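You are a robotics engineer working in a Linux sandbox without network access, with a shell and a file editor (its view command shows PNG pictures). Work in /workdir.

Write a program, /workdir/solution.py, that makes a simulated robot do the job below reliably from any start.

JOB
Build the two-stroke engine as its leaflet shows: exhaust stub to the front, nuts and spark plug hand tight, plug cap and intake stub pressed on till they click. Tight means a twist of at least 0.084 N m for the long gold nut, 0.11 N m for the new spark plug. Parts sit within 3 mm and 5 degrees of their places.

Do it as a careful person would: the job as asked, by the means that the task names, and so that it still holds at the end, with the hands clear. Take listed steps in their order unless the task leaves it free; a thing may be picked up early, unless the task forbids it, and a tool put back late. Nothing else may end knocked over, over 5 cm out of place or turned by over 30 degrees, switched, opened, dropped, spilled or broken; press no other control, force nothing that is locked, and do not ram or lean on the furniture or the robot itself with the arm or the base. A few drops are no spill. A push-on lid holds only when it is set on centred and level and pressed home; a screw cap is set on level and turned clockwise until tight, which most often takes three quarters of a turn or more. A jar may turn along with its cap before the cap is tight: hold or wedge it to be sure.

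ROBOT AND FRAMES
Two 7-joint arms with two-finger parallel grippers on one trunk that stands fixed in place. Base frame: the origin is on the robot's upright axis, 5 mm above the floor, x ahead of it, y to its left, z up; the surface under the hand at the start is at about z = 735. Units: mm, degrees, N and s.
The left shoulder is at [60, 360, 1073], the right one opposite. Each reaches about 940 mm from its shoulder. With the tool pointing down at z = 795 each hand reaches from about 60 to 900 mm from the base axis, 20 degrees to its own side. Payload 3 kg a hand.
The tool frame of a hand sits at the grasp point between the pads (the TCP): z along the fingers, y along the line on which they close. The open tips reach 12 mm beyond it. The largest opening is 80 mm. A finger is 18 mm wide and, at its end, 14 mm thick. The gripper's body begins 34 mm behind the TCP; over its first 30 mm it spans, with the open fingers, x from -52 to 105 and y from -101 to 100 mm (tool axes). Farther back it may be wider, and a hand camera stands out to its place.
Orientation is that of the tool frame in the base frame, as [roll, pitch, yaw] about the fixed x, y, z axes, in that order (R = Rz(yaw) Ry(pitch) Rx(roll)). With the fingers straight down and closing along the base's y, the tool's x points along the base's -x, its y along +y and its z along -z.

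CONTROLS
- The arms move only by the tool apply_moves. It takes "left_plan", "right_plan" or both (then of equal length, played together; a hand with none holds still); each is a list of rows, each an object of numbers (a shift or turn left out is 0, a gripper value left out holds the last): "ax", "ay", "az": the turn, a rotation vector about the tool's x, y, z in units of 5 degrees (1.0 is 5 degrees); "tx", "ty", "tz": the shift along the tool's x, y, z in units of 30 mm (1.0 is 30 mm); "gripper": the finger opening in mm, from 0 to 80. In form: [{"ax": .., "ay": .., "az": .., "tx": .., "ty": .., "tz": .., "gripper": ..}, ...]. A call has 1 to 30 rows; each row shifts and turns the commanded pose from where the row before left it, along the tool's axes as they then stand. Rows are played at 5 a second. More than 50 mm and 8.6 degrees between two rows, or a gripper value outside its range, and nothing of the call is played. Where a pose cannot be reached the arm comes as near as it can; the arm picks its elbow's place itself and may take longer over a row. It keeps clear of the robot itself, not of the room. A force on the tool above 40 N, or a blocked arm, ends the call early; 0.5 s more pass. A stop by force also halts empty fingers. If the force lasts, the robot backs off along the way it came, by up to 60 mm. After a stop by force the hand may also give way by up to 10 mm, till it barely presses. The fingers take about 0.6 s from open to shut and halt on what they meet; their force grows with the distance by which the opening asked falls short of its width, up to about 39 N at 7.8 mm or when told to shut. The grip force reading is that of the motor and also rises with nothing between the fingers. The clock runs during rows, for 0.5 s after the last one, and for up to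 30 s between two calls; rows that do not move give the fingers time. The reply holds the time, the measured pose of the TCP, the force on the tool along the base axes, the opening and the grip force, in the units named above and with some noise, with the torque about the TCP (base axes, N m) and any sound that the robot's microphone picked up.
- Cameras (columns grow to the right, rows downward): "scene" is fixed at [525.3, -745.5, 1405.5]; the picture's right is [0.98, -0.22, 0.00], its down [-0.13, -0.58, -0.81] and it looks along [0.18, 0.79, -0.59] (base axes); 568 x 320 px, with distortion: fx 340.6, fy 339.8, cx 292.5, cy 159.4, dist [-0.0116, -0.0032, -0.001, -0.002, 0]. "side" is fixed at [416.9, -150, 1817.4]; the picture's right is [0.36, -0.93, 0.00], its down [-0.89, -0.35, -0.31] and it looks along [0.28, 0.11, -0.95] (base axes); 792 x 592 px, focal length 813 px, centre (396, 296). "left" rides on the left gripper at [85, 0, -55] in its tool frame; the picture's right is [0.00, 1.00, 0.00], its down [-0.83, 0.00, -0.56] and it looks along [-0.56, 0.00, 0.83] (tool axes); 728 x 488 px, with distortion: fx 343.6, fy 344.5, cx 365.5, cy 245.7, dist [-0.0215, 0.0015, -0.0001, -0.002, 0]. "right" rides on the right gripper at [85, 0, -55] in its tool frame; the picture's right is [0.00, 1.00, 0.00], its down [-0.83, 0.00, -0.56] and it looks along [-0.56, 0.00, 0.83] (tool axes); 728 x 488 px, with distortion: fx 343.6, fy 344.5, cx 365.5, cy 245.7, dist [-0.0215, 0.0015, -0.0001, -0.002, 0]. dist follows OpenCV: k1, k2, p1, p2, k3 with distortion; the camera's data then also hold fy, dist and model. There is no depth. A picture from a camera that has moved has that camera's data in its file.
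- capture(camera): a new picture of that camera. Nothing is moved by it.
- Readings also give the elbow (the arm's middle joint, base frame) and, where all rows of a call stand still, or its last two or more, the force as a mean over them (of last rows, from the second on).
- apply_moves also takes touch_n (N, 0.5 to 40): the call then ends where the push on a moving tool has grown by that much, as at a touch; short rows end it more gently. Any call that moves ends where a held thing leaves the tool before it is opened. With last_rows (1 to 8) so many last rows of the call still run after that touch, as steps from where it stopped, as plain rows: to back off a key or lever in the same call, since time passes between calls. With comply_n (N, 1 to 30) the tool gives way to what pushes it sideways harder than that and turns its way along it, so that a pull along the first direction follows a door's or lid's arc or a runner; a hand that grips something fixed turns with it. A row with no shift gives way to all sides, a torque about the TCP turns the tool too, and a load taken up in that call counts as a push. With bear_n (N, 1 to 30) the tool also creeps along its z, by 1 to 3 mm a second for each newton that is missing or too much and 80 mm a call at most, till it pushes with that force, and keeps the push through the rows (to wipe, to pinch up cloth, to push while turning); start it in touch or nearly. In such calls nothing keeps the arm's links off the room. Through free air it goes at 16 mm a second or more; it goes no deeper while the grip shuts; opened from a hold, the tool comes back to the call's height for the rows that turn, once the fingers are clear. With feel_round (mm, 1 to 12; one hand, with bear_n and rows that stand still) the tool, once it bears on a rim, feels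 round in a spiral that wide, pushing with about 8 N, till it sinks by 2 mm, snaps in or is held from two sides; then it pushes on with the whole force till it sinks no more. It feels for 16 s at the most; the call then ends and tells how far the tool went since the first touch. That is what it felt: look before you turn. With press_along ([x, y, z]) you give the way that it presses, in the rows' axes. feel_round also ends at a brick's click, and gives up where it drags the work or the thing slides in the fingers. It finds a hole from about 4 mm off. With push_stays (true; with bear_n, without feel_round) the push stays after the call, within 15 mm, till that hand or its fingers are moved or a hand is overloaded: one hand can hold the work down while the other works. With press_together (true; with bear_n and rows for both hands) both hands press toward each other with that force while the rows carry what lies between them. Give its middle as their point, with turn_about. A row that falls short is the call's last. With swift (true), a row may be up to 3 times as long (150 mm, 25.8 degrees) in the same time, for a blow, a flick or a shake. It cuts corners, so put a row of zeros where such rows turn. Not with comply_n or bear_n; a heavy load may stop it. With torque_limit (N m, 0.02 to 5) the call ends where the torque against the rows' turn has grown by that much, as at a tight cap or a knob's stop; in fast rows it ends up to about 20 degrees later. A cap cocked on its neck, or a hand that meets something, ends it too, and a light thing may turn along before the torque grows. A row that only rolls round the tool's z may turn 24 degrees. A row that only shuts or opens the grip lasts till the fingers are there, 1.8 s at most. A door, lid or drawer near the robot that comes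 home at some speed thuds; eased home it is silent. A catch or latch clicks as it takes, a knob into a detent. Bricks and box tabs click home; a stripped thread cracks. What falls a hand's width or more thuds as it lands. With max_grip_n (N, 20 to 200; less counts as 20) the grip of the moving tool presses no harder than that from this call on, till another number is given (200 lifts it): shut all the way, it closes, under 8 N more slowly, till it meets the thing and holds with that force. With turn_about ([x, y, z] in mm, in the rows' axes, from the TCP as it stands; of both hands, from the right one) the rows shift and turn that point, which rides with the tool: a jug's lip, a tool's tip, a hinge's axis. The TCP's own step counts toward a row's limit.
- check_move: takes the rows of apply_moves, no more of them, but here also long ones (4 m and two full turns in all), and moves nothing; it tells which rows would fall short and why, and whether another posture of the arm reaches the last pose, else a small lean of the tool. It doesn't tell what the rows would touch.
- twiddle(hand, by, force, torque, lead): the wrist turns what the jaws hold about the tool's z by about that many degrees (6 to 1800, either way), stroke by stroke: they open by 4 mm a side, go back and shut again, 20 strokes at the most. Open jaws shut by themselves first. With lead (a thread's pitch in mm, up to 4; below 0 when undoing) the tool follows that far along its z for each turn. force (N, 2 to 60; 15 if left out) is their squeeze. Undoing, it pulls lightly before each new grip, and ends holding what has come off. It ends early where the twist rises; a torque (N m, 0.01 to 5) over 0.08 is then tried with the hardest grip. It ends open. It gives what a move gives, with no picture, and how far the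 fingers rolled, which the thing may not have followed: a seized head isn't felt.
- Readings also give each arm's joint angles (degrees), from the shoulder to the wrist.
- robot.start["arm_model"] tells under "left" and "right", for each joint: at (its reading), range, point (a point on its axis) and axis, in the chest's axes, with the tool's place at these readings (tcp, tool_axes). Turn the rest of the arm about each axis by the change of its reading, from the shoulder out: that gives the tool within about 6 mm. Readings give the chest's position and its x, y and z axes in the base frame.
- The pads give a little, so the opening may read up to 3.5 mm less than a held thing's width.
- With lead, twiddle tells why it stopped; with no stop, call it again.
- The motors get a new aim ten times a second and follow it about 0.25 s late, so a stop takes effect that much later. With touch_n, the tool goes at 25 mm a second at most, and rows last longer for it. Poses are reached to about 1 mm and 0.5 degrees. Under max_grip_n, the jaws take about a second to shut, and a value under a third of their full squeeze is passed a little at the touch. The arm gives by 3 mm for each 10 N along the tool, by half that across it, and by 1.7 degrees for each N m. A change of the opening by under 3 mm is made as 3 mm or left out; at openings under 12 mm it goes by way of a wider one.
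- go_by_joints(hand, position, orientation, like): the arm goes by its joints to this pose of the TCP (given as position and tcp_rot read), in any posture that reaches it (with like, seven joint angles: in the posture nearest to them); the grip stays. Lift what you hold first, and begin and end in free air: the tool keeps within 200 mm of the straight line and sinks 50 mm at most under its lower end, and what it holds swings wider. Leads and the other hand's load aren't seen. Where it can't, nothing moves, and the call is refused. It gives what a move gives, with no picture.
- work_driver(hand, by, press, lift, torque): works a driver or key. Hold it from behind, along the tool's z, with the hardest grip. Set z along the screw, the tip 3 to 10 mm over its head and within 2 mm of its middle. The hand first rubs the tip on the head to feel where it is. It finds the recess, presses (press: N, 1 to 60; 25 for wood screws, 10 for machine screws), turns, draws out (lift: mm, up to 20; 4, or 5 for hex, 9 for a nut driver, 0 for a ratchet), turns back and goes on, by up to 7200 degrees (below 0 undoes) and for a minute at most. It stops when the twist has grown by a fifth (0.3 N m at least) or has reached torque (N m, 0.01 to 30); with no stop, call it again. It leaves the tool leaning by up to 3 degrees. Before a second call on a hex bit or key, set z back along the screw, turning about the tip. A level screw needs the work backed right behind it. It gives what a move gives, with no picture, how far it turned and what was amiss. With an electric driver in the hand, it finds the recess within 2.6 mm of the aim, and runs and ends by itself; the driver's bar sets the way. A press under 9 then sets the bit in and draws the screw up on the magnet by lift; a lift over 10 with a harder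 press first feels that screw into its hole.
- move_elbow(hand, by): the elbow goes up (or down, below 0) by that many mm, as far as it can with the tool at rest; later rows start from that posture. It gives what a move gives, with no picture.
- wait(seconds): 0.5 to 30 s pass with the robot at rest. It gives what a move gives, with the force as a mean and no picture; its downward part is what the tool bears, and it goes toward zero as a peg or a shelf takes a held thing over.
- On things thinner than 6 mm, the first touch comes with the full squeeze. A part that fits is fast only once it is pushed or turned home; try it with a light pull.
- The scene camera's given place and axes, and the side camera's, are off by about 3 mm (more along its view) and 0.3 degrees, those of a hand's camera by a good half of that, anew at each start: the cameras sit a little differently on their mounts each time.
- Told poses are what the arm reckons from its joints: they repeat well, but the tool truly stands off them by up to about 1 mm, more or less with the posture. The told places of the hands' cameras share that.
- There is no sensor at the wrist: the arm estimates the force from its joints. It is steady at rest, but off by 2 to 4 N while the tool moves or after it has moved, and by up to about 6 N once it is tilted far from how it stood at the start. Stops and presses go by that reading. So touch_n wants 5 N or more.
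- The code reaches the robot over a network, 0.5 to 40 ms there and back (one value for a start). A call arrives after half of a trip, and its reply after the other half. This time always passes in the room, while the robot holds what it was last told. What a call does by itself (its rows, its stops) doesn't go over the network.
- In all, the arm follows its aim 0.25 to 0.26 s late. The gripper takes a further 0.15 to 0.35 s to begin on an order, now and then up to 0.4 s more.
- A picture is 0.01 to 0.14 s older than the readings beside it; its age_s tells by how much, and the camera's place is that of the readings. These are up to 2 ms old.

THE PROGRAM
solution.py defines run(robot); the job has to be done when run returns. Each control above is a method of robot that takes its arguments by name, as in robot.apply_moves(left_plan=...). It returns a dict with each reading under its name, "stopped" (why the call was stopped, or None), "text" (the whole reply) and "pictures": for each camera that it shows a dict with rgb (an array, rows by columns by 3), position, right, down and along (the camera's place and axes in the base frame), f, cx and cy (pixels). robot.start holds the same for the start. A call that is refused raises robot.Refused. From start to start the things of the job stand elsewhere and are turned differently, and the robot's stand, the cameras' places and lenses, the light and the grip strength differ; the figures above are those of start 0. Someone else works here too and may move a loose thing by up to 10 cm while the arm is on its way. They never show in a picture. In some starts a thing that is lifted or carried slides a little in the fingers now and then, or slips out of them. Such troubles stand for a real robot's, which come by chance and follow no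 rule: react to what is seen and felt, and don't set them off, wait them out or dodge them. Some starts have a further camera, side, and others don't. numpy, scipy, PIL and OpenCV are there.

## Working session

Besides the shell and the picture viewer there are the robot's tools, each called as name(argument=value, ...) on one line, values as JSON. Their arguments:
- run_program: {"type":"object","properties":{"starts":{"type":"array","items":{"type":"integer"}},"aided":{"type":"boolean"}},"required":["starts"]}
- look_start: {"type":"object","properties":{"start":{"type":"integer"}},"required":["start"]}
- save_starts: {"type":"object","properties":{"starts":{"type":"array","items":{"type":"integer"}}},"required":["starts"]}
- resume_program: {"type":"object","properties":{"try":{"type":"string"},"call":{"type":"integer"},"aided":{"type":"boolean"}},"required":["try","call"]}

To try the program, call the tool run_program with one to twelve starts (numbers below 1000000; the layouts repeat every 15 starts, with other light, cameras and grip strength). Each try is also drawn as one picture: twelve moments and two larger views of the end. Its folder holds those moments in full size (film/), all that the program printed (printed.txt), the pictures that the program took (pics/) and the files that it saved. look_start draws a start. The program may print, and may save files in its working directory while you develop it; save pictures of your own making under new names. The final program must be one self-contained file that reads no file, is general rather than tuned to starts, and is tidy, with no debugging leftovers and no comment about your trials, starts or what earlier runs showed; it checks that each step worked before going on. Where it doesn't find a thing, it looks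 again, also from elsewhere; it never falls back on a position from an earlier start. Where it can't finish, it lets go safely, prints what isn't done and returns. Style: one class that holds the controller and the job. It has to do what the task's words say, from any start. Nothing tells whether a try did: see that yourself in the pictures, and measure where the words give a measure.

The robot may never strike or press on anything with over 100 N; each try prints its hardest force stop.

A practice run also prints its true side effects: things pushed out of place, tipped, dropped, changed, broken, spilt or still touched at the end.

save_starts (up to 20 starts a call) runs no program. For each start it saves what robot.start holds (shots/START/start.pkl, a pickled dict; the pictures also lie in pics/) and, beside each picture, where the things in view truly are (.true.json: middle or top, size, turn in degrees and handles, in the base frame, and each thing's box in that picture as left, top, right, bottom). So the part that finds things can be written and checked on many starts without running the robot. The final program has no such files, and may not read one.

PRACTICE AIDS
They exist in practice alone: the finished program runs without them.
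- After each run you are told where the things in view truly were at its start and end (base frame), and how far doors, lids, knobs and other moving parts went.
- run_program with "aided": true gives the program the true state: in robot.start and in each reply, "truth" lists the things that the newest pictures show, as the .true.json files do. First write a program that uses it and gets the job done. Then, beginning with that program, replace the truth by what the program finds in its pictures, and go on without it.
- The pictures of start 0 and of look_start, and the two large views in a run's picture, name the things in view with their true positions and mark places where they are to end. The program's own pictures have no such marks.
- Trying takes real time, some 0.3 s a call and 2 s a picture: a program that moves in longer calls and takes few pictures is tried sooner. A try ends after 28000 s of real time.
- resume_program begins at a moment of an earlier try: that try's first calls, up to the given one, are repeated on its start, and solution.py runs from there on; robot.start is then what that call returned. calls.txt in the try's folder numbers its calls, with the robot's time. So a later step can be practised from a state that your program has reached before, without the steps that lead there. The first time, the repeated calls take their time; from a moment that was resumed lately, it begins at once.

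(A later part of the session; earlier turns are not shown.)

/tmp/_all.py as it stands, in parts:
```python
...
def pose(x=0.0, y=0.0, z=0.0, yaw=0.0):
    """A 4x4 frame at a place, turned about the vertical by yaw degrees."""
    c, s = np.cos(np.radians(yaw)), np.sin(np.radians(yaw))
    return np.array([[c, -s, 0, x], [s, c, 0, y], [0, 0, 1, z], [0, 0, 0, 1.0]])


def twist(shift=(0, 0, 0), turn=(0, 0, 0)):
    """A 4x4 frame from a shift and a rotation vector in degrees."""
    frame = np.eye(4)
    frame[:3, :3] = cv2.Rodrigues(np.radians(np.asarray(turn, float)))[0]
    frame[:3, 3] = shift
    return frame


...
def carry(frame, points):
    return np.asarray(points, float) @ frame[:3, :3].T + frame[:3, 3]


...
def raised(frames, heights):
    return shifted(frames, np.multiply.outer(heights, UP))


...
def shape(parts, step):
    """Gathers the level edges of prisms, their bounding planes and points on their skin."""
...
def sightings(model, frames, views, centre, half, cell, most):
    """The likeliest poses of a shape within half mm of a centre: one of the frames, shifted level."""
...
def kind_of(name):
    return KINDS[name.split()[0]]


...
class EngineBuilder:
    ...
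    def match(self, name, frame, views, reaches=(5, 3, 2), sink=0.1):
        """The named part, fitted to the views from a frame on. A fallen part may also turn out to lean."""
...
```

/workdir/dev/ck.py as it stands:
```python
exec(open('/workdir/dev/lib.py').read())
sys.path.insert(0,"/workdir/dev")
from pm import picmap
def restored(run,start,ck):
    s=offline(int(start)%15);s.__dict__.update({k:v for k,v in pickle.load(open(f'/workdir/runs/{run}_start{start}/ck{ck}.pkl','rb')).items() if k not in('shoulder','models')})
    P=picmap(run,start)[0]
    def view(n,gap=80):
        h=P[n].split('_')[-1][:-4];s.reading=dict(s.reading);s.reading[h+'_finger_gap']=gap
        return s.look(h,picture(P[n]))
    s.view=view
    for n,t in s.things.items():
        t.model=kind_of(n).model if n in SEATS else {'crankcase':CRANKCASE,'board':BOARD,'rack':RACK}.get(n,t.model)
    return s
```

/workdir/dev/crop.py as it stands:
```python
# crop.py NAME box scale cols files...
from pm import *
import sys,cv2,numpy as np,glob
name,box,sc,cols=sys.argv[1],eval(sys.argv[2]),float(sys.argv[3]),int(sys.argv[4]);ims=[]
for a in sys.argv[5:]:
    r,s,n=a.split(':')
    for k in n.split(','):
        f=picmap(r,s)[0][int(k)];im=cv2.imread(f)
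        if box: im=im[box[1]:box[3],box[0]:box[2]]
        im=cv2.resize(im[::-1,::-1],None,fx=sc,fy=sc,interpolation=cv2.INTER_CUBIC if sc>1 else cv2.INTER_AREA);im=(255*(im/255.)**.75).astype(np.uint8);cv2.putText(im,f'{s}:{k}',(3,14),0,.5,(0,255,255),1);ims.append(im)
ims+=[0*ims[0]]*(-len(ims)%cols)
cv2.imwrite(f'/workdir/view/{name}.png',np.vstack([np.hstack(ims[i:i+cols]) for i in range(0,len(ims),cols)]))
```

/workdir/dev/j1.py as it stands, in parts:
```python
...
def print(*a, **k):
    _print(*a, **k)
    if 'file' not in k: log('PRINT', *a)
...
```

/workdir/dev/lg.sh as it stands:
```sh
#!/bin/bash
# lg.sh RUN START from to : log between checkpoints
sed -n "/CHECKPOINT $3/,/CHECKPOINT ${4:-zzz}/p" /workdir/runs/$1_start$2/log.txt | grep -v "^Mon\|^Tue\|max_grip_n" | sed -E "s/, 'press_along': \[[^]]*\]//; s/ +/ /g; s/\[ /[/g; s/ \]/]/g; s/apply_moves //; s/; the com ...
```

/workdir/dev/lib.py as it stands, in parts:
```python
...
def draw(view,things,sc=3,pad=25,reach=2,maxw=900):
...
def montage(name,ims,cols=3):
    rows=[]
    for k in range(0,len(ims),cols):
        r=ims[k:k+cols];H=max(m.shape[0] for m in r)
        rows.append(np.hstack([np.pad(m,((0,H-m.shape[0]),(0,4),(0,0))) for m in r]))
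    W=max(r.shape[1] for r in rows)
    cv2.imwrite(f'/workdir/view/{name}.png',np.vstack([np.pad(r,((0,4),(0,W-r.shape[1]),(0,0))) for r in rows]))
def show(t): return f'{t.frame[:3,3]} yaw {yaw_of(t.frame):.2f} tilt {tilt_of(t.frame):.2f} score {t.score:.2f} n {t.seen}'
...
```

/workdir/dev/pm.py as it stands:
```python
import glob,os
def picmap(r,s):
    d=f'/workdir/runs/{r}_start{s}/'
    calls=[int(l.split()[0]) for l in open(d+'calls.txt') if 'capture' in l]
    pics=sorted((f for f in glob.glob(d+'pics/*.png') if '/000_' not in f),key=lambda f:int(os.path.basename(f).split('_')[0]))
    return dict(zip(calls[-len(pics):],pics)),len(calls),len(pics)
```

run_program(starts=[0,1,3,7,9,11,12,14], aided=true)

```text
start 0: the program ran to its end; ended at 1802 s after 837 calls; force stops 0; side effects: none; picture: runs/028_start0/film.png
truly, at the start (base frame, mm): green base gasket middle [594.0, 343.0, 752.0], turned -70.0 degrees; copper head gasket middle [698.0, 380.0, 752.0], turned -70.0 degrees; finned cylinder barrel middle [515.0, 138.0, 766.0], turned 10.0 degrees; small finned head middle [654.0, 212.0, 748.0], turned -102.0 degrees; hollow dowel middle [782.0, 155.0, 743.0], turned 56.0 degrees; hollow dowel middle [763.0, -50.0, 743.0], turned 81.0 degrees; thick black washer middle [719.0, -180.0, 760.0], turned -78.0 degrees; thick black washer middle [730.0, -229.0, 760.0], turned -78.0 degrees; thick black washer middle [740.0, -278.0, 760.0], turned -78.0 degrees; thick black washer middle [751.0, -327.0, 760.0], turned -78.0 degrees; reed valve middle [804.0, 37.0, 752.0], turned -60.0 degrees; long gold nut middle [668.0, -191.0, 758.0], turned -78.0 degrees; long gold nut middle [679.0, -240.0, 758.0], turned -78.0 degrees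; long gold nut middle [689.0, -289.0, 758.0], turned -78.0 degrees; long gold nut middle [700.0, -338.0, 758.0], turned -78.0 degrees; new spark plug middle [799.0, -265.0, 774.0], turned -78.0 degrees
truly, at the end (base frame, mm): copper head gasket middle [672.0, 43.0, 891.0], turned -81.0 degrees; finned cylinder barrel middle [662.0, 42.0, 860.0], turned -81.0 degrees; small finned head middle [671.0, 43.0, 905.0], turned -81.0 degrees; hollow dowel middle [704.0, 19.0, 832.0], turned 92.0 degrees; hollow dowel middle [640.0, 66.0, 831.0], turned 118.0 degrees; thick black washer middle [694.0, 75.0, 920.0], turned -71.0 degrees; thick black washer middle [647.0, 11.0, 920.0], turned -73.0 degrees; thick black washer middle [703.0, 20.0, 920.0], turned -51.0 degrees; thick black washer middle [639.0, 66.0, 920.0], turned -71.0 degrees; reed valve middle [502.0, -80.0, 746.0], turned -150.0 degrees; long gold nut middle [695.0, 75.0, 930.0], turned -123.0 degrees; long gold nut middle [648.0, 11.0, 930.0], turned -62.0 degrees; long gold nut middle [703.0, 19.0, 930.0], turned -71.0 degrees; long gold nut middle [639.0, 66.0, 930.0], turned -68.0 degrees; new spark plug middle [806.0, -52.0, 746.0], turned 102.0 degrees; red plug cap middle [862.0, -300.0, 772.0], turned -78.0 degrees
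The head: it slipped out of the fingers.
The long gold nut: it slipped out of the fingers.
The spark plug: it slipped out of the fingers.
The spark plug: it slipped out of the fingers.
The spark plug: it slipped out of the fingers.
The spark plug: it could not be found.
The spark plug: it could not be found.
FAILED RuntimeError('search failed twice')
fitted 14

start 1: the program ran to its end; ended at 449 s after 263 calls; force stops 0; side effects: none; picture: runs/028_start1/film.png
truly, at the start (base frame, mm): green base gasket middle [508.0, 292.0, 747.0], turned -76.0 degrees; copper head gasket middle [614.0, 319.0, 747.0], turned -76.0 degrees; finned cylinder barrel middle [802.0, -56.0, 761.0], turned -16.0 degrees; small finned head middle [747.0, 176.0, 743.0], turned -92.0 degrees; hollow dowel middle [944.0, -315.0, 738.0], turned 164.0 degrees; hollow dowel middle [836.0, -405.0, 738.0], turned -125.0 degrees; thick black washer middle [715.0, -199.0, 755.0], turned -76.0 degrees; thick black washer middle [727.0, -247.0, 755.0], turned -76.0 degrees; thick black washer middle [738.0, -296.0, 755.0], turned -76.0 degrees; thick black washer middle [750.0, -344.0, 755.0], turned -76.0 degrees; reed valve middle [480.0, -157.0, 747.0], turned -177.0 degrees; long gold nut middle [664.0, -211.0, 753.0], turned -76.0 degrees; long gold nut middle [676.0, -260.0, 753.0], turned -76.0 degrees; long gold nut middle [688.0, -308.0, 753.0], turned -76.0 degrees; long gold nut middle [700.0, -357.0, 753.0], turned -76.0 degrees; new spark plug middle [797.0, -282.0, 770.0], turned -76.0 degrees
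truly, at the end (base frame, mm): green base gasket middle [508.0, 292.0, 747.0], turned -76.0 degrees; copper head gasket middle [614.0, 319.0, 747.0], turned -76.0 degrees; finned cylinder barrel middle [802.0, -56.0, 761.0], turned -16.0 degrees; small finned head middle [747.0, 176.0, 743.0], turned -92.0 degrees; hollow dowel middle [944.0, -315.0, 738.0], turned 164.0 degrees; hollow dowel middle [743.0, -48.0, 743.0], turned -73.0 degrees; thick black washer middle [715.0, -199.0, 755.0], turned -76.0 degrees; thick black washer middle [727.0, -247.0, 755.0], turned -76.0 degrees; thick black washer middle [738.0, -296.0, 755.0], turned -76.0 degrees; thick black washer middle [750.0, -344.0, 755.0], turned -76.0 degrees; reed valve middle [480.0, -157.0, 747.0], turned -177.0 degrees; long gold nut middle [664.0, -211.0, 753.0], turned -76.0 degrees; long gold nut middle [676.0, -260.0, 753.0], turned -76.0 degrees; long gold nut middle [688.0, -308.0, 753.0], turned -76.0 degrees; long gold nut middle [700.0, -357.0, 753.0], turned -76.0 degrees; new spark plug middle [797.0, -282.0, 770.0], turned -76.0 degrees
The dowel: it is not on its seat.
The dowel: it could not be found.
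The dowel: no hand can get at it.
The dowel: no hand can get at it.
The dowel: no hand can get at it.
The dowel: no hand can get at it.
The dowel: no hand can get at it.
FAILED Setback('no hand can get at it')
fitted 0

start 3: the program ran to its end; ended at 1906 s after 856 calls; force stops 0; side effects: none; picture: runs/028_start3/film.png
truly, at the start (base frame, mm): green base gasket middle [813.0, 275.0, 764.0], turned -98.0 degrees; copper head gasket middle [922.0, 260.0, 764.0], turned -98.0 degrees; finned cylinder barrel middle [524.0, 114.0, 778.0], turned 118.0 degrees; small finned head middle [764.0, 159.0, 760.0], turned -80.0 degrees; hollow dowel middle [751.0, -31.0, 755.0], turned 75.0 degrees; hollow dowel middle [537.0, -33.0, 755.0], turned 10.0 degrees; thick black washer middle [535.0, -197.0, 772.0], turned -97.0 degrees; thick black washer middle [530.0, -246.0, 772.0], turned -97.0 degrees; thick black washer middle [524.0, -296.0, 772.0], turned -97.0 degrees; thick black washer middle [518.0, -346.0, 772.0], turned -97.0 degrees; reed valve middle [829.0, -116.0, 764.0], turned -110.0 degrees; long gold nut middle [484.0, -191.0, 770.0], turned -96.0 degrees; long gold nut middle [478.0, -240.0, 770.0], turned -97.0 degrees; long gold nut middle [472.0, -290.0, 770.0], turned -97.0 degrees; long gold nut middle [466.0, -340.0, 770.0], turned -97.0 degrees; new spark plug middle [583.0, -303.0, 787.0], turned -97.0 degrees
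truly, at the end (base frame, mm): green base gasket middle [664.0, -26.0, 840.0], turned -98.0 degrees; copper head gasket middle [664.0, -26.0, 903.0], turned -98.0 degrees; finned cylinder barrel middle [654.0, -24.0, 872.0], turned -98.0 degrees; small finned head middle [664.0, -26.0, 917.0], turned -98.0 degrees; hollow dowel middle [640.0, 6.0, 843.0], turned -3.0 degrees; hollow dowel middle [687.0, -58.0, 842.0], turned 77.0 degrees; thick black washer middle [696.0, -2.0, 932.0], turned -63.0 degrees; thick black washer middle [632.0, -50.0, 932.0], turned -76.0 degrees; thick black washer middle [688.0, -58.0, 932.0], turned -79.0 degrees; thick black washer middle [641.0, 6.0, 932.0], turned -77.0 degrees; reed valve middle [653.0, -107.0, 810.0], turned -98.0 degrees; long gold nut middle [696.0, -2.0, 942.0], turned -79.0 degrees; long gold nut middle [632.0, -50.0, 942.0], turned -95.0 degrees; long gold nut middle [688.0, -58.0, 942.0], turned -88.0 degrees; long gold nut middle [640.0, 5.0, 942.0], turned -41.0 degrees; new spark plug middle [664.0, -26.0, 951.0], turned -75.0 degrees
The reed valve: it was no longer at its place.
fitted 18

start 7: the program ran to its end; ended at 1681 s after 766 calls; force stops 0; side effects: none; picture: runs/028_start7/film.png
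truly, at the start (base frame, mm): green base gasket middle [566.0, 525.0, 750.0], turned -76.0 degrees; copper head gasket middle [673.0, 552.0, 750.0], turned -76.0 degrees; finned cylinder barrel middle [359.0, 296.0, 764.0], turned 155.0 degrees; small finned head middle [687.0, 384.0, 746.0], turned 69.0 degrees; hollow dowel middle [784.0, 168.0, 741.0], turned -154.0 degrees; hollow dowel middle [812.0, 97.0, 741.0], turned 101.0 degrees; thick black washer middle [628.0, 17.0, 758.0], turned -93.0 degrees; thick black washer middle [625.0, -33.0, 758.0], turned -93.0 degrees; thick black washer middle [623.0, -83.0, 758.0], turned -93.0 degrees; thick black washer middle [620.0, -133.0, 758.0], turned -93.0 degrees; reed valve middle [750.0, 274.0, 750.0], turned 17.0 degrees; long gold nut middle [576.0, 20.0, 756.0], turned -93.0 degrees; long gold nut middle [573.0, -30.0, 756.0], turned -93.0 degrees; long gold nut middle [571.0, -80.0, 756.0], turned -93.0 degrees; long gold nut middle [568.0, -130.0, 756.0], turned -93.0 degrees; new spark plug middle [682.0, -86.0, 773.0], turned -93.0 degrees
truly, at the end (base frame, mm): green base gasket middle [619.0, 208.0, 826.0], turned -77.0 degrees; copper head gasket middle [619.0, 208.0, 890.0], turned -77.0 degrees; finned cylinder barrel middle [610.0, 206.0, 858.0], turned -77.0 degrees; small finned head middle [620.0, 208.0, 903.0], turned 103.0 degrees; hollow dowel middle [586.0, 229.0, 828.0], turned 144.0 degrees; hollow dowel middle [652.0, 187.0, 829.0], turned 67.0 degrees; thick black washer middle [640.0, 242.0, 918.0], turned -63.0 degrees; thick black washer middle [598.0, 175.0, 918.0], turned -78.0 degrees; thick black washer middle [652.0, 186.0, 918.0], turned -78.0 degrees; thick black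 washer middle [586.0, 230.0, 918.0], turned -33.0 degrees; reed valve middle [638.0, 128.0, 796.0], turned -78.0 degrees; long gold nut middle [640.0, 242.0, 928.0], turned -75.0 degrees; long gold nut middle [598.0, 175.0, 928.0], turned -71.0 degrees; long gold nut middle [653.0, 187.0, 928.0], turned -81.0 degrees; long gold nut middle [586.0, 229.0, 928.0], turned -64.0 degrees; new spark plug middle [620.0, 208.0, 937.0], turned -62.0 degrees
fitted 18

start 9: the program ran to its end; ended at 1662 s after 697 calls; force stops 0; side effects: none; picture: runs/028_start9/film.png
truly, at the start (base frame, mm): green base gasket middle [598.0, 283.0, 766.0], turned -71.0 degrees; copper head gasket middle [702.0, 318.0, 766.0], turned -71.0 degrees; finned cylinder barrel middle [784.0, 69.0, 780.0], turned -136.0 degrees; small finned head middle [521.0, 125.0, 762.0], turned 34.0 degrees; hollow dowel middle [534.0, -112.0, 757.0], turned 146.0 degrees; hollow dowel middle [541.0, -141.0, 757.0], turned 152.0 degrees; thick black washer middle [672.0, -192.0, 774.0], turned -81.0 degrees; thick black washer middle [680.0, -241.0, 774.0], turned -81.0 degrees; thick black washer middle [688.0, -290.0, 774.0], turned -81.0 degrees; thick black washer middle [697.0, -339.0, 774.0], turned -81.0 degrees; reed valve middle [556.0, -57.0, 766.0], turned 71.0 degrees; long gold nut middle [621.0, -200.0, 772.0], turned -80.0 degrees; long gold nut middle [629.0, -249.0, 772.0], turned -81.0 degrees; long gold nut middle [637.0, -299.0, 772.0], turned -81.0 degrees; long gold nut middle [645.0, -348.0, 772.0], turned -81.0 degrees; new spark plug middle [747.0, -280.0, 789.0], turned -81.0 degrees
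truly, at the end (base frame, mm): green base gasket middle [669.0, -3.0, 842.0], turned -88.0 degrees; finned cylinder barrel middle [661.0, -3.0, 874.0], turned -88.0 degrees; small finned head middle [670.0, -2.0, 919.0], turned 92.0 degrees; hollow dowel middle [641.0, 25.0, 844.0], turned 175.0 degrees; hollow dowel middle [698.0, -29.0, 845.0], turned 124.0 degrees; thick black washer middle [696.0, 27.0, 934.0], turned -72.0 degrees; thick black washer middle [643.0, -31.0, 934.0], turned -58.0 degrees; thick black washer middle [698.0, -29.0, 934.0], turned -58.0 degrees; thick black washer middle [641.0, 25.0, 934.0], turned -43.0 degrees; reed valve middle [673.0, -84.0, 812.0], turned 93.0 degrees; long gold nut middle [697.0, 27.0, 944.0], turned -54.0 degrees; long gold nut middle [642.0, -31.0, 944.0], turned -54.0 degrees; long gold nut middle [698.0, -29.0, 944.0], turned -77.0 degrees; long gold nut middle [641.0, 25.0, 944.0], turned -60.0 degrees; new spark plug middle [670.0, -2.0, 953.0], turned -37.0 degrees; red plug cap middle [670.0, -2.0, 978.0], turned -53.0 degrees
fitted 18

start 11: the program ran to its end; ended at 2009 s after 955 calls; force stops 0; side effects: none; picture: runs/028_start11/film.png
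truly, at the start (base frame, mm): green base gasket middle [737.0, 140.0, 762.0], turned -102.0 degrees; copper head gasket middle [845.0, 117.0, 762.0], turned -102.0 degrees; finned cylinder barrel middle [509.0, -202.0, 777.0], turned -42.0 degrees; small finned head middle [796.0, -7.0, 759.0], turned 93.0 degrees; hollow dowel middle [827.0, -193.0, 753.0], turned -73.0 degrees; hollow dowel middle [712.0, -135.0, 761.0], turned 88.0 degrees; thick black washer middle [558.0, -369.0, 770.0], turned -100.0 degrees; thick black washer middle [550.0, -419.0, 770.0], turned -100.0 degrees; thick black washer middle [541.0, -468.0, 770.0], turned -100.0 degrees; thick black washer middle [532.0, -517.0, 770.0], turned -100.0 degrees; reed valve middle [772.0, -463.0, 762.0], turned -90.0 degrees; long gold nut middle [507.0, -360.0, 769.0], turned -100.0 degrees; long gold nut middle [499.0, -410.0, 769.0], turned -100.0 degrees; long gold nut middle [490.0, -459.0, 769.0], turned -100.0 degrees; long gold nut middle [481.0, -508.0, 769.0], turned -100.0 degrees; new spark plug middle [600.0, -478.0, 785.0], turned -100.0 degrees
truly, at the end (base frame, mm): green base gasket middle [680.0, -177.0, 838.0], turned -104.0 degrees; finned cylinder barrel middle [672.0, -175.0, 870.0], turned -104.0 degrees; small finned head middle [681.0, -178.0, 916.0], turned 76.0 degrees; hollow dowel middle [660.0, -144.0, 841.0], turned 4.0 degrees; thick black washer middle [714.0, -157.0, 930.0], turned 163.0 degrees; thick black washer middle [646.0, -198.0, 930.0], turned -128.0 degrees; thick black washer middle [701.0, -212.0, 930.0], turned -74.0 degrees; thick black washer middle [660.0, -143.0, 930.0], turned -59.0 degrees; reed valve middle [661.0, -258.0, 808.0],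 turned -104.0 degrees; long gold nut middle [714.0, -157.0, 941.0], turned -67.0 degrees; long gold nut middle [647.0, -198.0, 941.0], turned -68.0 degrees; long gold nut middle [701.0, -211.0, 941.0], turned -92.0 degrees; long gold nut middle [660.0, -144.0, 941.0], turned -74.0 degrees; new spark plug middle [681.0, -178.0, 949.0], turned -52.0 degrees; red plug cap middle [681.0, -178.0, 974.0], turned -78.0 degrees; black intake stub middle [661.0, -258.0, 837.0], turned -74.0 degrees
The dowel: it slipped out of the fingers.
The washer: it slipped out of the fingers.
The washer: it had to be put aside.
The spark plug: it slipped out of the fingers.
The plug cap: it slipped out of the fingers.
fitted 18

start 12: the program ran to its end; ended at 525 s after 330 calls; force stops 0; side effects: none; picture: runs/028_start12/film.png
truly, at the start (base frame, mm): green base gasket middle [650.0, 439.0, 762.0], turned -95.0 degrees; copper head gasket middle [759.0, 430.0, 762.0], turned -95.0 degrees; finned cylinder barrel middle [415.0, 98.0, 776.0], turned 3.0 degrees; small finned head middle [680.0, 297.0, 758.0], turned -49.0 degrees; hollow dowel middle [766.0, 14.0, 753.0], turned 30.0 degrees; hollow dowel middle [752.0, -24.0, 753.0], turned 149.0 degrees; thick black washer middle [517.0, -77.0, 770.0], turned -87.0 degrees; thick black washer middle [520.0, -127.0, 770.0], turned -87.0 degrees; thick black washer middle [523.0, -176.0, 770.0], turned -87.0 degrees; thick black washer middle [526.0, -226.0, 770.0], turned -87.0 degrees; reed valve middle [727.0, 157.0, 762.0], turned -169.0 degrees; long gold nut middle [466.0, -79.0, 768.0], turned -87.0 degrees; long gold nut middle [468.0, -129.0, 768.0], turned -87.0 degrees; long gold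 nut middle [471.0, -179.0, 768.0], turned -87.0 degrees; long gold nut middle [474.0, -229.0, 768.0], turned -87.0 degrees; new spark plug middle [583.0, -173.0, 784.0], turned -87.0 degrees
truly, at the end (base frame, mm): green base gasket middle [650.0, 439.0, 762.0], turned -95.0 degrees; copper head gasket middle [759.0, 430.0, 762.0], turned -95.0 degrees; finned cylinder barrel middle [415.0, 98.0, 776.0], turned 3.0 degrees; small finned head middle [680.0, 297.0, 758.0], turned -49.0 degrees; hollow dowel middle [766.0, 14.0, 753.0], turned 30.0 degrees; hollow dowel middle [493.0, 221.0, 750.0], turned 116.0 degrees; thick black washer middle [517.0, -77.0, 770.0], turned -87.0 degrees; thick black washer middle [520.0, -127.0, 770.0], turned -87.0 degrees; thick black washer middle [523.0, -176.0, 770.0], turned -87.0 degrees; thick black washer middle [526.0, -226.0, 770.0], turned -87.0 degrees; reed valve middle [421.0, 275.0, 762.0], turned 150.0 degrees; long gold nut middle [466.0, -79.0, 768.0], turned -87.0 degrees; long gold nut middle [468.0, -129.0, 768.0], turned -87.0 degrees; long gold nut middle [471.0, -179.0, 768.0], turned -87.0 degrees; long gold nut middle [474.0, -229.0, 768.0], turned -87.0 degrees; new spark plug middle [583.0, -173.0, 784.0], turned -87.0 degrees
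The dowel: it had to be put aside.
The dowel: it could not be found.
The dowel: it could not be found.
FAILED RuntimeError('search failed twice')
fitted 0

start 14: the program ran to its end; ended at 1186 s after 619 calls; force stops 0; side effects: none; picture: runs/028_start14/film.png
truly, at the start (base frame, mm): green base gasket middle [579.0, 506.0, 759.0], turned -81.0 degrees; copper head gasket middle [688.0, 524.0, 759.0], turned -81.0 degrees; finned cylinder barrel middle [397.0, 303.0, 773.0], turned 134.0 degrees; small finned head middle [669.0, 387.0, 755.0], turned -167.0 degrees; hollow dowel middle [533.0, -100.0, 750.0], turned -158.0 degrees; hollow dowel middle [568.0, 37.0, 747.0], turned 113.0 degrees; thick black washer middle [657.0, -30.0, 767.0], turned -90.0 degrees; thick black washer middle [657.0, -80.0, 767.0], turned -90.0 degrees; thick black washer middle [657.0, -130.0, 767.0], turned -90.0 degrees; thick black washer middle [657.0, -180.0, 767.0], turned -90.0 degrees; reed valve middle [501.0, 121.0, 759.0], turned 81.0 degrees; long gold nut middle [605.0, -30.0, 765.0], turned -90.0 degrees; long gold nut middle [605.0, -80.0, 765.0], turned -90.0 degrees; long gold nut middle [605.0, -130.0, 765.0], turned -90.0 degrees; long gold nut middle [605.0, -180.0, 765.0], turned -90.0 degrees; new spark plug middle [717.0, -130.0, 781.0], turned -90.0 degrees
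truly, at the end (base frame, mm): green base gasket middle [616.0, 170.0, 835.0], turned -79.0 degrees; copper head gasket middle [616.0, 170.0, 898.0], turned -79.0 degrees; finned cylinder barrel middle [606.0, 169.0, 867.0], turned -80.0 degrees; small finned head middle [616.0, 170.0, 912.0], turned -79.0 degrees; hollow dowel middle [648.0, 148.0, 837.0], turned -140.0 degrees; hollow dowel middle [583.0, 192.0, 837.0], turned -130.0 degrees; thick black washer middle [637.0, 202.0, 926.0], turned -65.0 degrees; thick black washer middle [593.0, 138.0, 926.0], turned -76.0 degrees; thick black washer middle [648.0, 147.0, 926.0], turned -65.0 degrees; thick black washer middle [583.0, 193.0, 926.0], turned -102.0 degrees; reed valve middle [501.0, 121.0, 759.0], turned 81.0 degrees; long gold nut middle [638.0, 203.0, 937.0], turned -57.0 degrees; long gold nut middle [593.0, 137.0, 937.0], turned -74.0 degrees; long gold nut middle [605.0, -130.0, 765.0], turned -90.0 degrees; long gold nut middle [605.0, -180.0, 765.0], turned -90.0 degrees; new spark plug middle [717.0, -131.0, 781.0], turned -90.0 degrees
The washer: it had to be put aside.
The washer: it had to be put aside.
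The long gold nut: the hand was stopped on its way.
The long gold nut: the hand was stopped on its way.
The long gold nut: the hand was stopped on its way.
The long gold nut: the hand was stopped on its way.
The long gold nut: the hand was stopped on its way.
The long gold nut: the hand was stopped on its way.
The long gold nut: the hand was stopped on its way.
FAILED Setback('the hand was stopped on its way')
fitted 12
```

```bash
cd /workdir; W=330 dev/lg.sh 028 14 "nut 3" | head -8; echo; W=210 dev/lg.sh 028 12 "dowel 1" | grep -v "^ File\|^ [~^]\|^ return\|^ self\." | head -36
```

```text
CHECKPOINT nut 3 call 603 clock 1168.0
PLAN nut 3 left c0 det0 tilt 0 grip 0 w13 yaw 122 turn 29 span 651 open 25 0s
 #604 joints left [23. 11. -0. 118. -0. 51. -228.] [-63. 15. 67. -1. -29. 5. 19.]
 #605 left {} p[595.8, 94.9, 964.6] F[-0.5, 0.0, -0.4] gap 25.4/0.1 left hand out of reach, approached as far as the arm can: row 5 (row 5: joint 7 at its end (1 is at the shoulder); short by 12.0 mm and 5.0 degrees)
PRINT The long gold nut: the hand was stopped on its way.
PLAN nut 3 left c0 det0 tilt 0 grip 0 w13 yaw 122 turn 29 span 651 open 25 0s
 #606 joints left [27. 15. -0. 115. -0. 50. -251.] [-67. 71. 100. -6. -83. 48. 42.]
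 #607 left {} p[596.6, 93.5, 964.5] F[-0.9, -1.1, -0.2] gap 25.4/0.1 left hand out of reach, approached as far as the arm can: row 2 (row 2: joint 7 at its end (1 is at the shoulder); short by 13.0 mm and 7.0 degrees)

CHECKPOINT dowel 1 call 77 clock 118.9
PLAN dowel 1 right c1 det0 tilt 12 grip 12 w10.5 yaw -150 turn -40 span 652 open 20 0s
 #81 joints right [-25. -33. 0. 134. -0. 79. -10.] [1. 0. -1. -0. -0. 0. 0.]
 #83 joints right [26. 50. -0. 80. 2. 37. -5.] [-0. 0. 0. -0. -1. 0. 0.]
 at [752.36 -23.63 745.92] yaw 30.00 tilt 0.00 score 0.69 n 321 
 hold #93 [-3.07 0.78 -15.85] r[0.92 12.25 -0.05] 0.73/52 LOOSE 9.3
 hold #97 [-10.46 1.46 -11.51] r[2.22 34.46 -0.12] 0.71/64 LOOSE 9.3
 #99 joints right [40. 27. -3. 104. 48. 27. -76.] [-2. -0. 2. 0. -1. -0. 0.]
 hold #101 [-6.66 1.23 -14.2] r[1.4 15.95 -0.17] 0.65/62 LOOSE 9.3
 hold #104 [-11.46 3.62 -10.63] r[3.75 34.17 -1.61] 0.67/67 LOOSE 9.3
 line_up None
 line_up None
 line_up None
 line_up None
 line_up None
 #107 joints right [53. 32. 2. 102. -10. 31. 18.] [-0. 0. 0. 0. -0. -0. 0.]
 #109 right {touch_n: 6} p[476.2, 215.1, 785.1] F[-2.0, -1.2, -1.8] gap 9.4/41.6 row 6: TOUCH
 LOSE #112 dowel 1 [476.6 215.2 819.8] [([766.0, 14.0, 753.0], 30.0, 0), ([493.0, 221.0, 750.0], 116.0, 90)]
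PRINT The dowel: it had to be put aside.
CHECKPOINT search call 112 clock 166.2
 spot #147 dowel 1 False
 #150 joints right [-25. -33. 0. 134. 0. 79. -10.] [1. -0. -1. -0. -0. 0. 0.]
 #185 joints right [33. 19. 0. 109. 17. 44. -64.] [0. 0. -0. -0. 0. -0. 0.]
 #204 joints right [-25. -33. 0. 134. 0. 80. -10.] [1. -0. -1. 0. -0. -0. 0.]
 spot #223 dowel 1 False
 TRUE [([766.0, 14.0, 753.0], 30.0, 0), ([493.0, 221.0, 750.0], 116.0, 90)]
PRINT The dowel: it could not be found.
CHECKPOINT search call 223 clock 349.5
 spot #257 dowel 1 False
 #291 joints right [33. 19. 0. 109. 17. 44. -64.] [0. -0. -0. -0. 0. -0. 0.]
 #313 joints right [-25. -33. -0. 134. -0. 79. -10.] [1. 0. -1. -0. -0. 0. 0.]
 #317 joints right [26. 46. -0. 79. 16. 69. 39.] [-0. 0. 0. -0. -0. 0. 0.]
 spot #328 dowel 1 False
 TRUE [([766.0, 14.0, 753.0], 30.0, 0), ([493.0, 221.0, 750.0], 116.0, 90)]
PRINT The dowel: it could not be found.
Traceback (most recent call last):
```

```bash
cd /workdir && W=200 dev/lg.sh 028 14 "nut 2" "nut 3" | tail -8;  grep -h twiddle runs/028_start14/log.txt | tail -4 | cut -c150-400; cd dev; python3 crop.py a "(284,110,444,260)" 1.8 4 028:12:87,89,93,97,101,104,115,117
```

```text
 guide #593 h 0.0 [27.76 -27.99 192.35] r[-0.06 0.06 14.56] 0.92/150
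 guide #596 h 0.1 [28.02 -28.22 192.4] r[0.1 -0.18 14.81] 0.92/150
 #598 twiddle left {by: 1800, lead: 1.0, torque: 0.14} p[593.5, 137.4, 949.8] F[-0.4, 0.1, -1.0] gap 21.7/0.0 fingers rolled: 1080.0 | strokes: 7
 #599 twiddle left {by: 1800, lead: 1.0, torque: 0.14} p[593.1, 137.7, 947.3] F[0.0, -0.5, 0.2] gap 21.7/0.1 fingers rolled: 930.0 | strokes: 6
 #600 twiddle left {by: 1337.1309674420004, lead: 1.0, torque: 0.14} p[593.1, 137.3, 946.9] F[0.3, -0.2, -0.9] gap 21.7/0.2 fingers rolled: 136.0 | strokes: 3 | stopped: the twist at the wrist rose to
 #601 twiddle left {by: 90, lead: 1.0, torque: 0.2} p[593.4, 137.2, 946.3] F[-0.8, 0.4, 0.6] gap 21.4/0.0 fingers rolled: 90.0 | strokes: 3
 guide #603 h -6.5 [28.24 -27.29 185.85] r[-0.16 0.17 5.56] 0.88/168
CHECKPOINT nut 3 call 603 clock 1168.0
: 7
6
6.0 | strokes: 3 | stopped: the twist at the wrist rose to the torque asked for
Traceback (most recent call last):
  File "/workdir/dev/crop.py", line 8, in <module>
    f=picmap(r,s)[0][int(k)];im=cv2.imread(f)
      ~~~~~~~~~~~~~~^^^^^^^^
KeyError: 115
```

```bash
cd /workdir/dev; grep capture ../runs/028_start12/calls.txt | awk '$1>80&&$1<150{printf $1" "}'; python3 crop.py a "(284,110,444,260)" 1.8 4 028:12:89,93,97,101
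```

```text
85 87 89 93 97 101 104 116 119 122 125 128 131 134 137 140 143 147 
```

View /workdir/view/a.png

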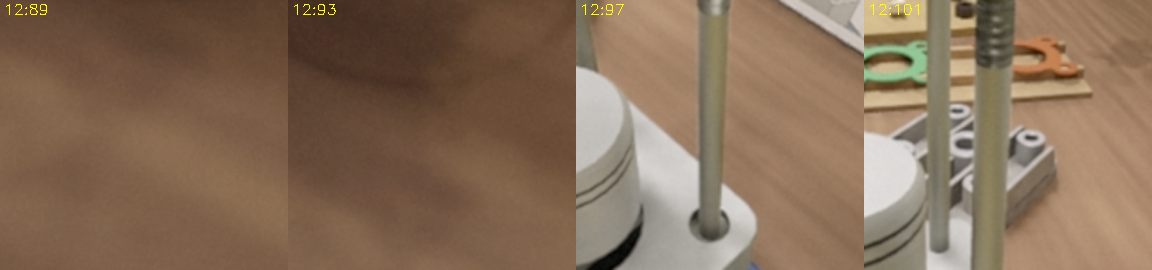

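```bash
cd /workdir/dev; python3 crop.py a "(314,325,414,425)" 2.6 4 028:12:89,93,97,101; python3 crop.py b None 0.48 3 028:12:116,119,122; python3 -c "
import cv2,numpy as np
a,b=cv2.imread('../view/a.png'),cv2.imread('../view/b.png');cv2.imwrite('../view/a.png',np.vstack([a,b[:,:a.shape[1]]]))"
```

```text
(no output)
```

View /workdir/view/a.png

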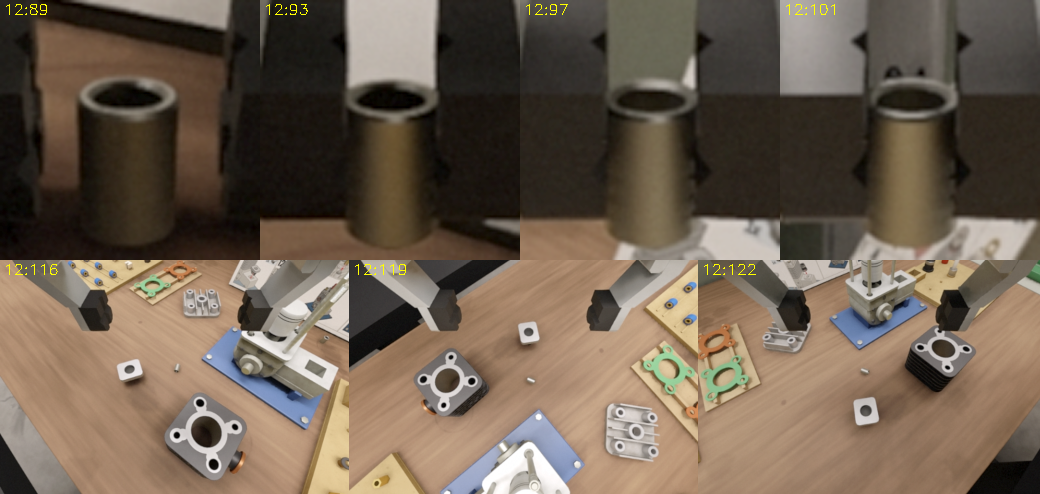

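```bash
cd /workdir/dev; for s in 0 1 3 7 9 11 12 14; do echo -n "$s: "; awk '/CHECKPOINT/{if($2!="search")n=$2} /LOOSE/{c[n]++} /hold/{t++} END{for(k in c)printf "%s=%d ",k,c[k]; print "of",t}' ../runs/028_start$s/log.txt; done; cat > /tmp/t.py <<'EOF'
exec(open('/workdir/dev/ck.py').read())
s=restored('028',12,112);V=[s.view(n) for n in (116,119,122)];n='dowel 1';part=kind_of(n);c=np.array([476,215.])
S=sightings(part.model,raised(part.rests[1],s.bench),V,c,(170,170),1.0,40)
for sc,f in S[:5]: print(round(sc,2),carry(f,part.model.middle),np.degrees(np.arctan2(f[1,2],f[0,2])).round())
ims=[]
for a in (26,116):
    f=pose(493,221,s.bench+5.25,a)@twist(turn=(0,90,0))@pose(z=-7.5);t=s.match(n,f,V);print(carry(t.frame,part.model.middle),show(t))
    ims+=[draw(v,[t],7,9) for v in V]
montage('a',ims,6)
EOF
export OMP_NUM_THREADS=1; python3 /tmp/t.py
```

```text
0: survey=1 nut=1 dowel=1 head=1 of 50
1: dowel=2 of 3
3: reed=1 washer=1 dowel=1 copper=1 of 77
7: reed=3 barrel=1 dowel=2 copper=1 green=1 of 67
9: dowel=2 stub=1 copper=1 of 57
11: nut=1 washer=1 dowel=2 of 66
12: dowel=4 of 7
14: nut=1 washer=2 dowel=6 copper=1 green=1 of 48
0.25 [550.22 189.46 750.31] 96.0
0.2 [491.02 223.57 750.31] 48.0
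0.18 [551.5  192.   750.31] 0.0
0.18 [441.75 276.5  750.31] 60.0
0.16 [422.93 290.41 750.31] 144.0
[493.61 219.08 750.3 ] [486.81 215.91 750.3 ] yaw -154.45 tilt 90.01 score 0.42 n 320
[494.6  221.09 748.58] [497.19 214.13 747.51] yaw 115.79 tilt 81.79 score 0.47 n 314
```

View /workdir/view/a.png

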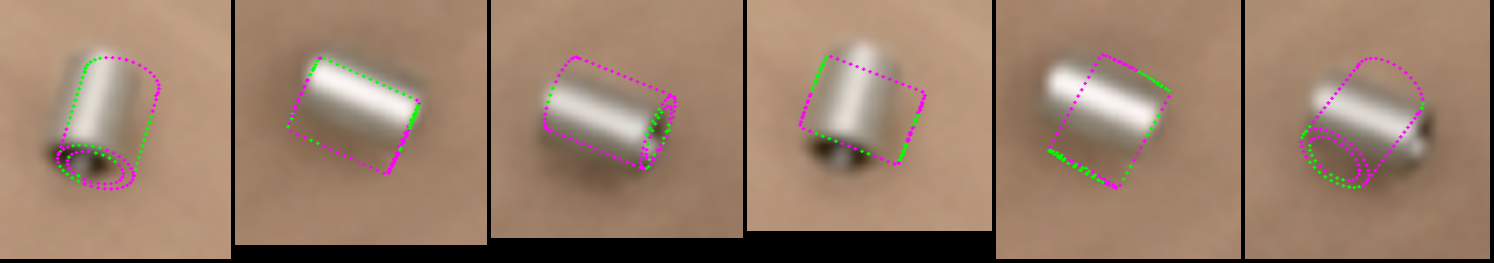

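```bash
cd /workdir/dev; W=170 ./lg.sh 028 1 "dowel 1" | grep -v joints | head -14; echo; W=170 ./lg.sh 028 0 plug | grep -v "joints\|^ File\|^ [~^]" | head -32; echo;  W=150 ./lg.sh 028 14 "washer 1" "nut 1" | grep -v "joints\|None" | grep -B7 "LOSE" | head -24
```

```text
CHECKPOINT dowel 1 call 60 clock 113.2
PLAN dowel 1 right c1 det0 tilt 12 grip 12 w10.5 yaw -165 turn -21 span 664 open 20 0s
 at [835.88 -404.02 730.73] yaw 15.00 tilt 0.00 score 0.73 n 324 
 hold #73 [-16.57 -3.28 -9.37] r[-3.22 38.67 0.62] 0.65/75 LOOSE 9.8
 hold #79 [-14.68 -2.76 -7.83] r[-2.44 41.35 0.69] 0.60/90 LOOSE 9.8
 hold #86 [-14.7 -2.99 -7.75] r[-2.42 41.41 0.81] 0.55/92 firm 9.8
 line_up ([27.87 28.68 87.14] r[-0. 0. 119.96], drop 71.0)
 lower True 101.0 [-0.28 -1.34 69.96] r[-0.02 -0.03 0.2]
 #89 right {} p[711.8, -18.9, 903.1] F[0.1, -4.1, 2.0] gap 18.8/0.1 heard: thud
 guide #92 h 5.8 [27.76 27.85 93.35] r[0.14 -0.08 0.] 0.10/80
 guide #99 h 7.9 [28.68 26.3 95.45] r[1.42 -0.28 0.] 0.30/186
 LOSE #99 dowel 1 [707.81 -23.83 817.94] [([944.0, -315.0, 738.0], 164.0, 0), ([743.0, -48.0, 743.0], -73.0, 90)]
PRINT The dowel: it is not on its seat.
 guide #100 h -1.0 [28.13 27.94 86.47] r[0.02 -0.08 0.] 0.35/67

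CHECKPOINT plug call 642 clock 1482.7
PLAN plug right c0 det0 tilt 0 grip 0 w11.2 yaw -168 turn -40 span 661 open 27 0s
 at [800.06 -265.85 742.12] yaw -17.38 tilt 0.02 score 0.83 n 652 
 hold #654 [0.54 0.41 -47.75] r[0.01 0.19 -30.07] 0.62/138 firm 11.2
 #656 right {} p[744.0, -131.6, 902.3] F[2.0, -0.8, -1.6] gap 0.0/30.0 row 6: the held thing left the tool
 LOSE #656 plug [744. -131.6 902.3] [([755.0, -159.0, 782.0], -72.0, 0)]
PRINT The spark plug: it slipped out of the fingers.
CHECKPOINT search call 656 clock 1499.5
 spot #665 plug [755.85 -158.99 749.5] yaw 47.55 tilt 0.00 score 0.71 n 563
 TRUE [([755.0, -159.0, 782.0], -72.0, 0)]
PLAN plug right c0 det0 tilt 0 grip 0 w11.2 yaw -162 turn -44 span 640 open 27 0s
 at [756.94 -159.7 749.75] yaw -12.26 tilt 0.02 score 0.73 n 650 
 #677 right {} p[755.6, -159.8, 828.4] F[0.8, -0.5, -1.7] gap 0.0/30.2 row 5: the held thing left the tool
 LOSE #677 plug [755.6 -159.8 828.4] [([756.0, -159.0, 782.0], -73.0, 0)]
PRINT The spark plug: it slipped out of the fingers.
CHECKPOINT search call 677 clock 1529.5
 spot #686 plug [755.89 -158.82 749.57] yaw 44.97 tilt 0.00 score 0.73 n 682
 TRUE [([756.0, -159.0, 782.0], -73.0, 0)]
PLAN plug right c0 det0 tilt 0 grip 0 w11.2 yaw -165 turn -46 span 640 open 27 0s
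 at [757.5 -159.24 749.44] yaw -13.40 tilt 0.03 score 0.72 n 651 
 hold #698 [-0.03 0.48 -46.53] r[0.11 -0.07 -30.11] 0.67/139 firm 11.2
 #699 right {} p[728.4, -90.7, 930.1] F[1.2, -0.2, -1.4] gap 0.0/28.6 row 5: the held thing left the tool
 LOSE #699 plug [728.4 -90.7 930.1] [([808.0, -52.0, 744.0], 97.0, 100)]
PRINT The spark plug: it slipped out of the fingers.
CHECKPOINT search call 699 clock 1560.9
 spot #714 plug False
 spot #770 plug False
 TRUE [([806.0, -52.0, 746.0], 102.0, 90)]
PRINT The spark plug: it could not be found.
CHECKPOINT search call 770 clock 1682.8
 spot #779 plug False
 spot #834 plug False

 lower True 11.7 [0.51 0.05 3.29] r[-0.27 0.06 -0.51]
 ring #365 True [3.68 3.69 3.71] [3.24 3.2 3.18] [4.61 4.63 4.6]
CHECKPOINT washer 2 call 365 clock 552.5
PLAN washer 2 right c0 det0 tilt 0 grip 0 w16.5 yaw -165 turn -55 span 579 open 28 0s
 at [657.52 -80.19 765.96] yaw 14.93 tilt 0.00 score 0.78 n 318 
 hold #379 [0.15 -0.08 -9.97] r[-0. -0.21 -0.] 0.74/77 firm 14.9
 hold #384 [22.51 -0.82 -24.95] r[-1.01 -70.84 0.17] 0.41/102 LOOSE 14.9
 LOSE #392 washer 2 [440.3 284.8 790.1] [([637.0, 202.0, 927.0], -64.0, 0), ([440.0, 285.0, 744.0], -57.0, 0), ([657.0, -130.0, 767.0], -90.0, 0), ([6
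--
 lower True 11.7 [-0.2 -0.38 3.51] r[0.09 0.3 -0.04]
 ring #467 True [3.38 3.38 3.38] [3.37 3.32 3.29] [4.76 4.78 4.77]
CHECKPOINT washer 4 call 467 clock 686.1
PLAN washer 4 right c1 det0 tilt 0 grip 0 w16.5 yaw -150 turn -32 span 542 open 28 0s
 at [657.07 -180.11 766.04] yaw 29.93 tilt 0.00 score 0.79 n 317 
 hold #481 [1.87 -0.15 -8.09] r[-0.35 -54.98 0.13] 0.51/91 LOOSE 14.9
 #486 right {touch_n: 6} p[451.8, 301.6, 754.6] F[0.4, 0.5, 1.0] gap 14.9/31.5 row 14: TOUCH
 LOSE #489 washer 4 [451.7 301.7 789.] [([637.0, 202.0, 927.0], -64.0, 0), ([593.0, 138.0, 927.0], -76.0, 0), ([648.0, 147.0, 927.0], -65.0, 0), ([449
```

```bash
cd /workdir/dev; python3 crop.py a "(304,310,424,440)" 1.7 6 028:1:69,73,86 028:14:379,384,481; K=$(grep capture ../runs/028_start0/calls.txt | awk '$1>699&&$1<716{printf $1","}' | sed 's/,$//'); echo $K; python3 crop.py b None 0.56 3 028:0:$K; python3 -c "
import cv2,numpy as np
a,b=cv2.imread('../view/a.png'),cv2.imread('../view/b.png');w=min(a.shape[1],b.shape[1]);cv2.imwrite('../view/a.png',np.vstack([a[:,:w],b[:,:w]]))"
```

```text
702,705,708,711,714
```

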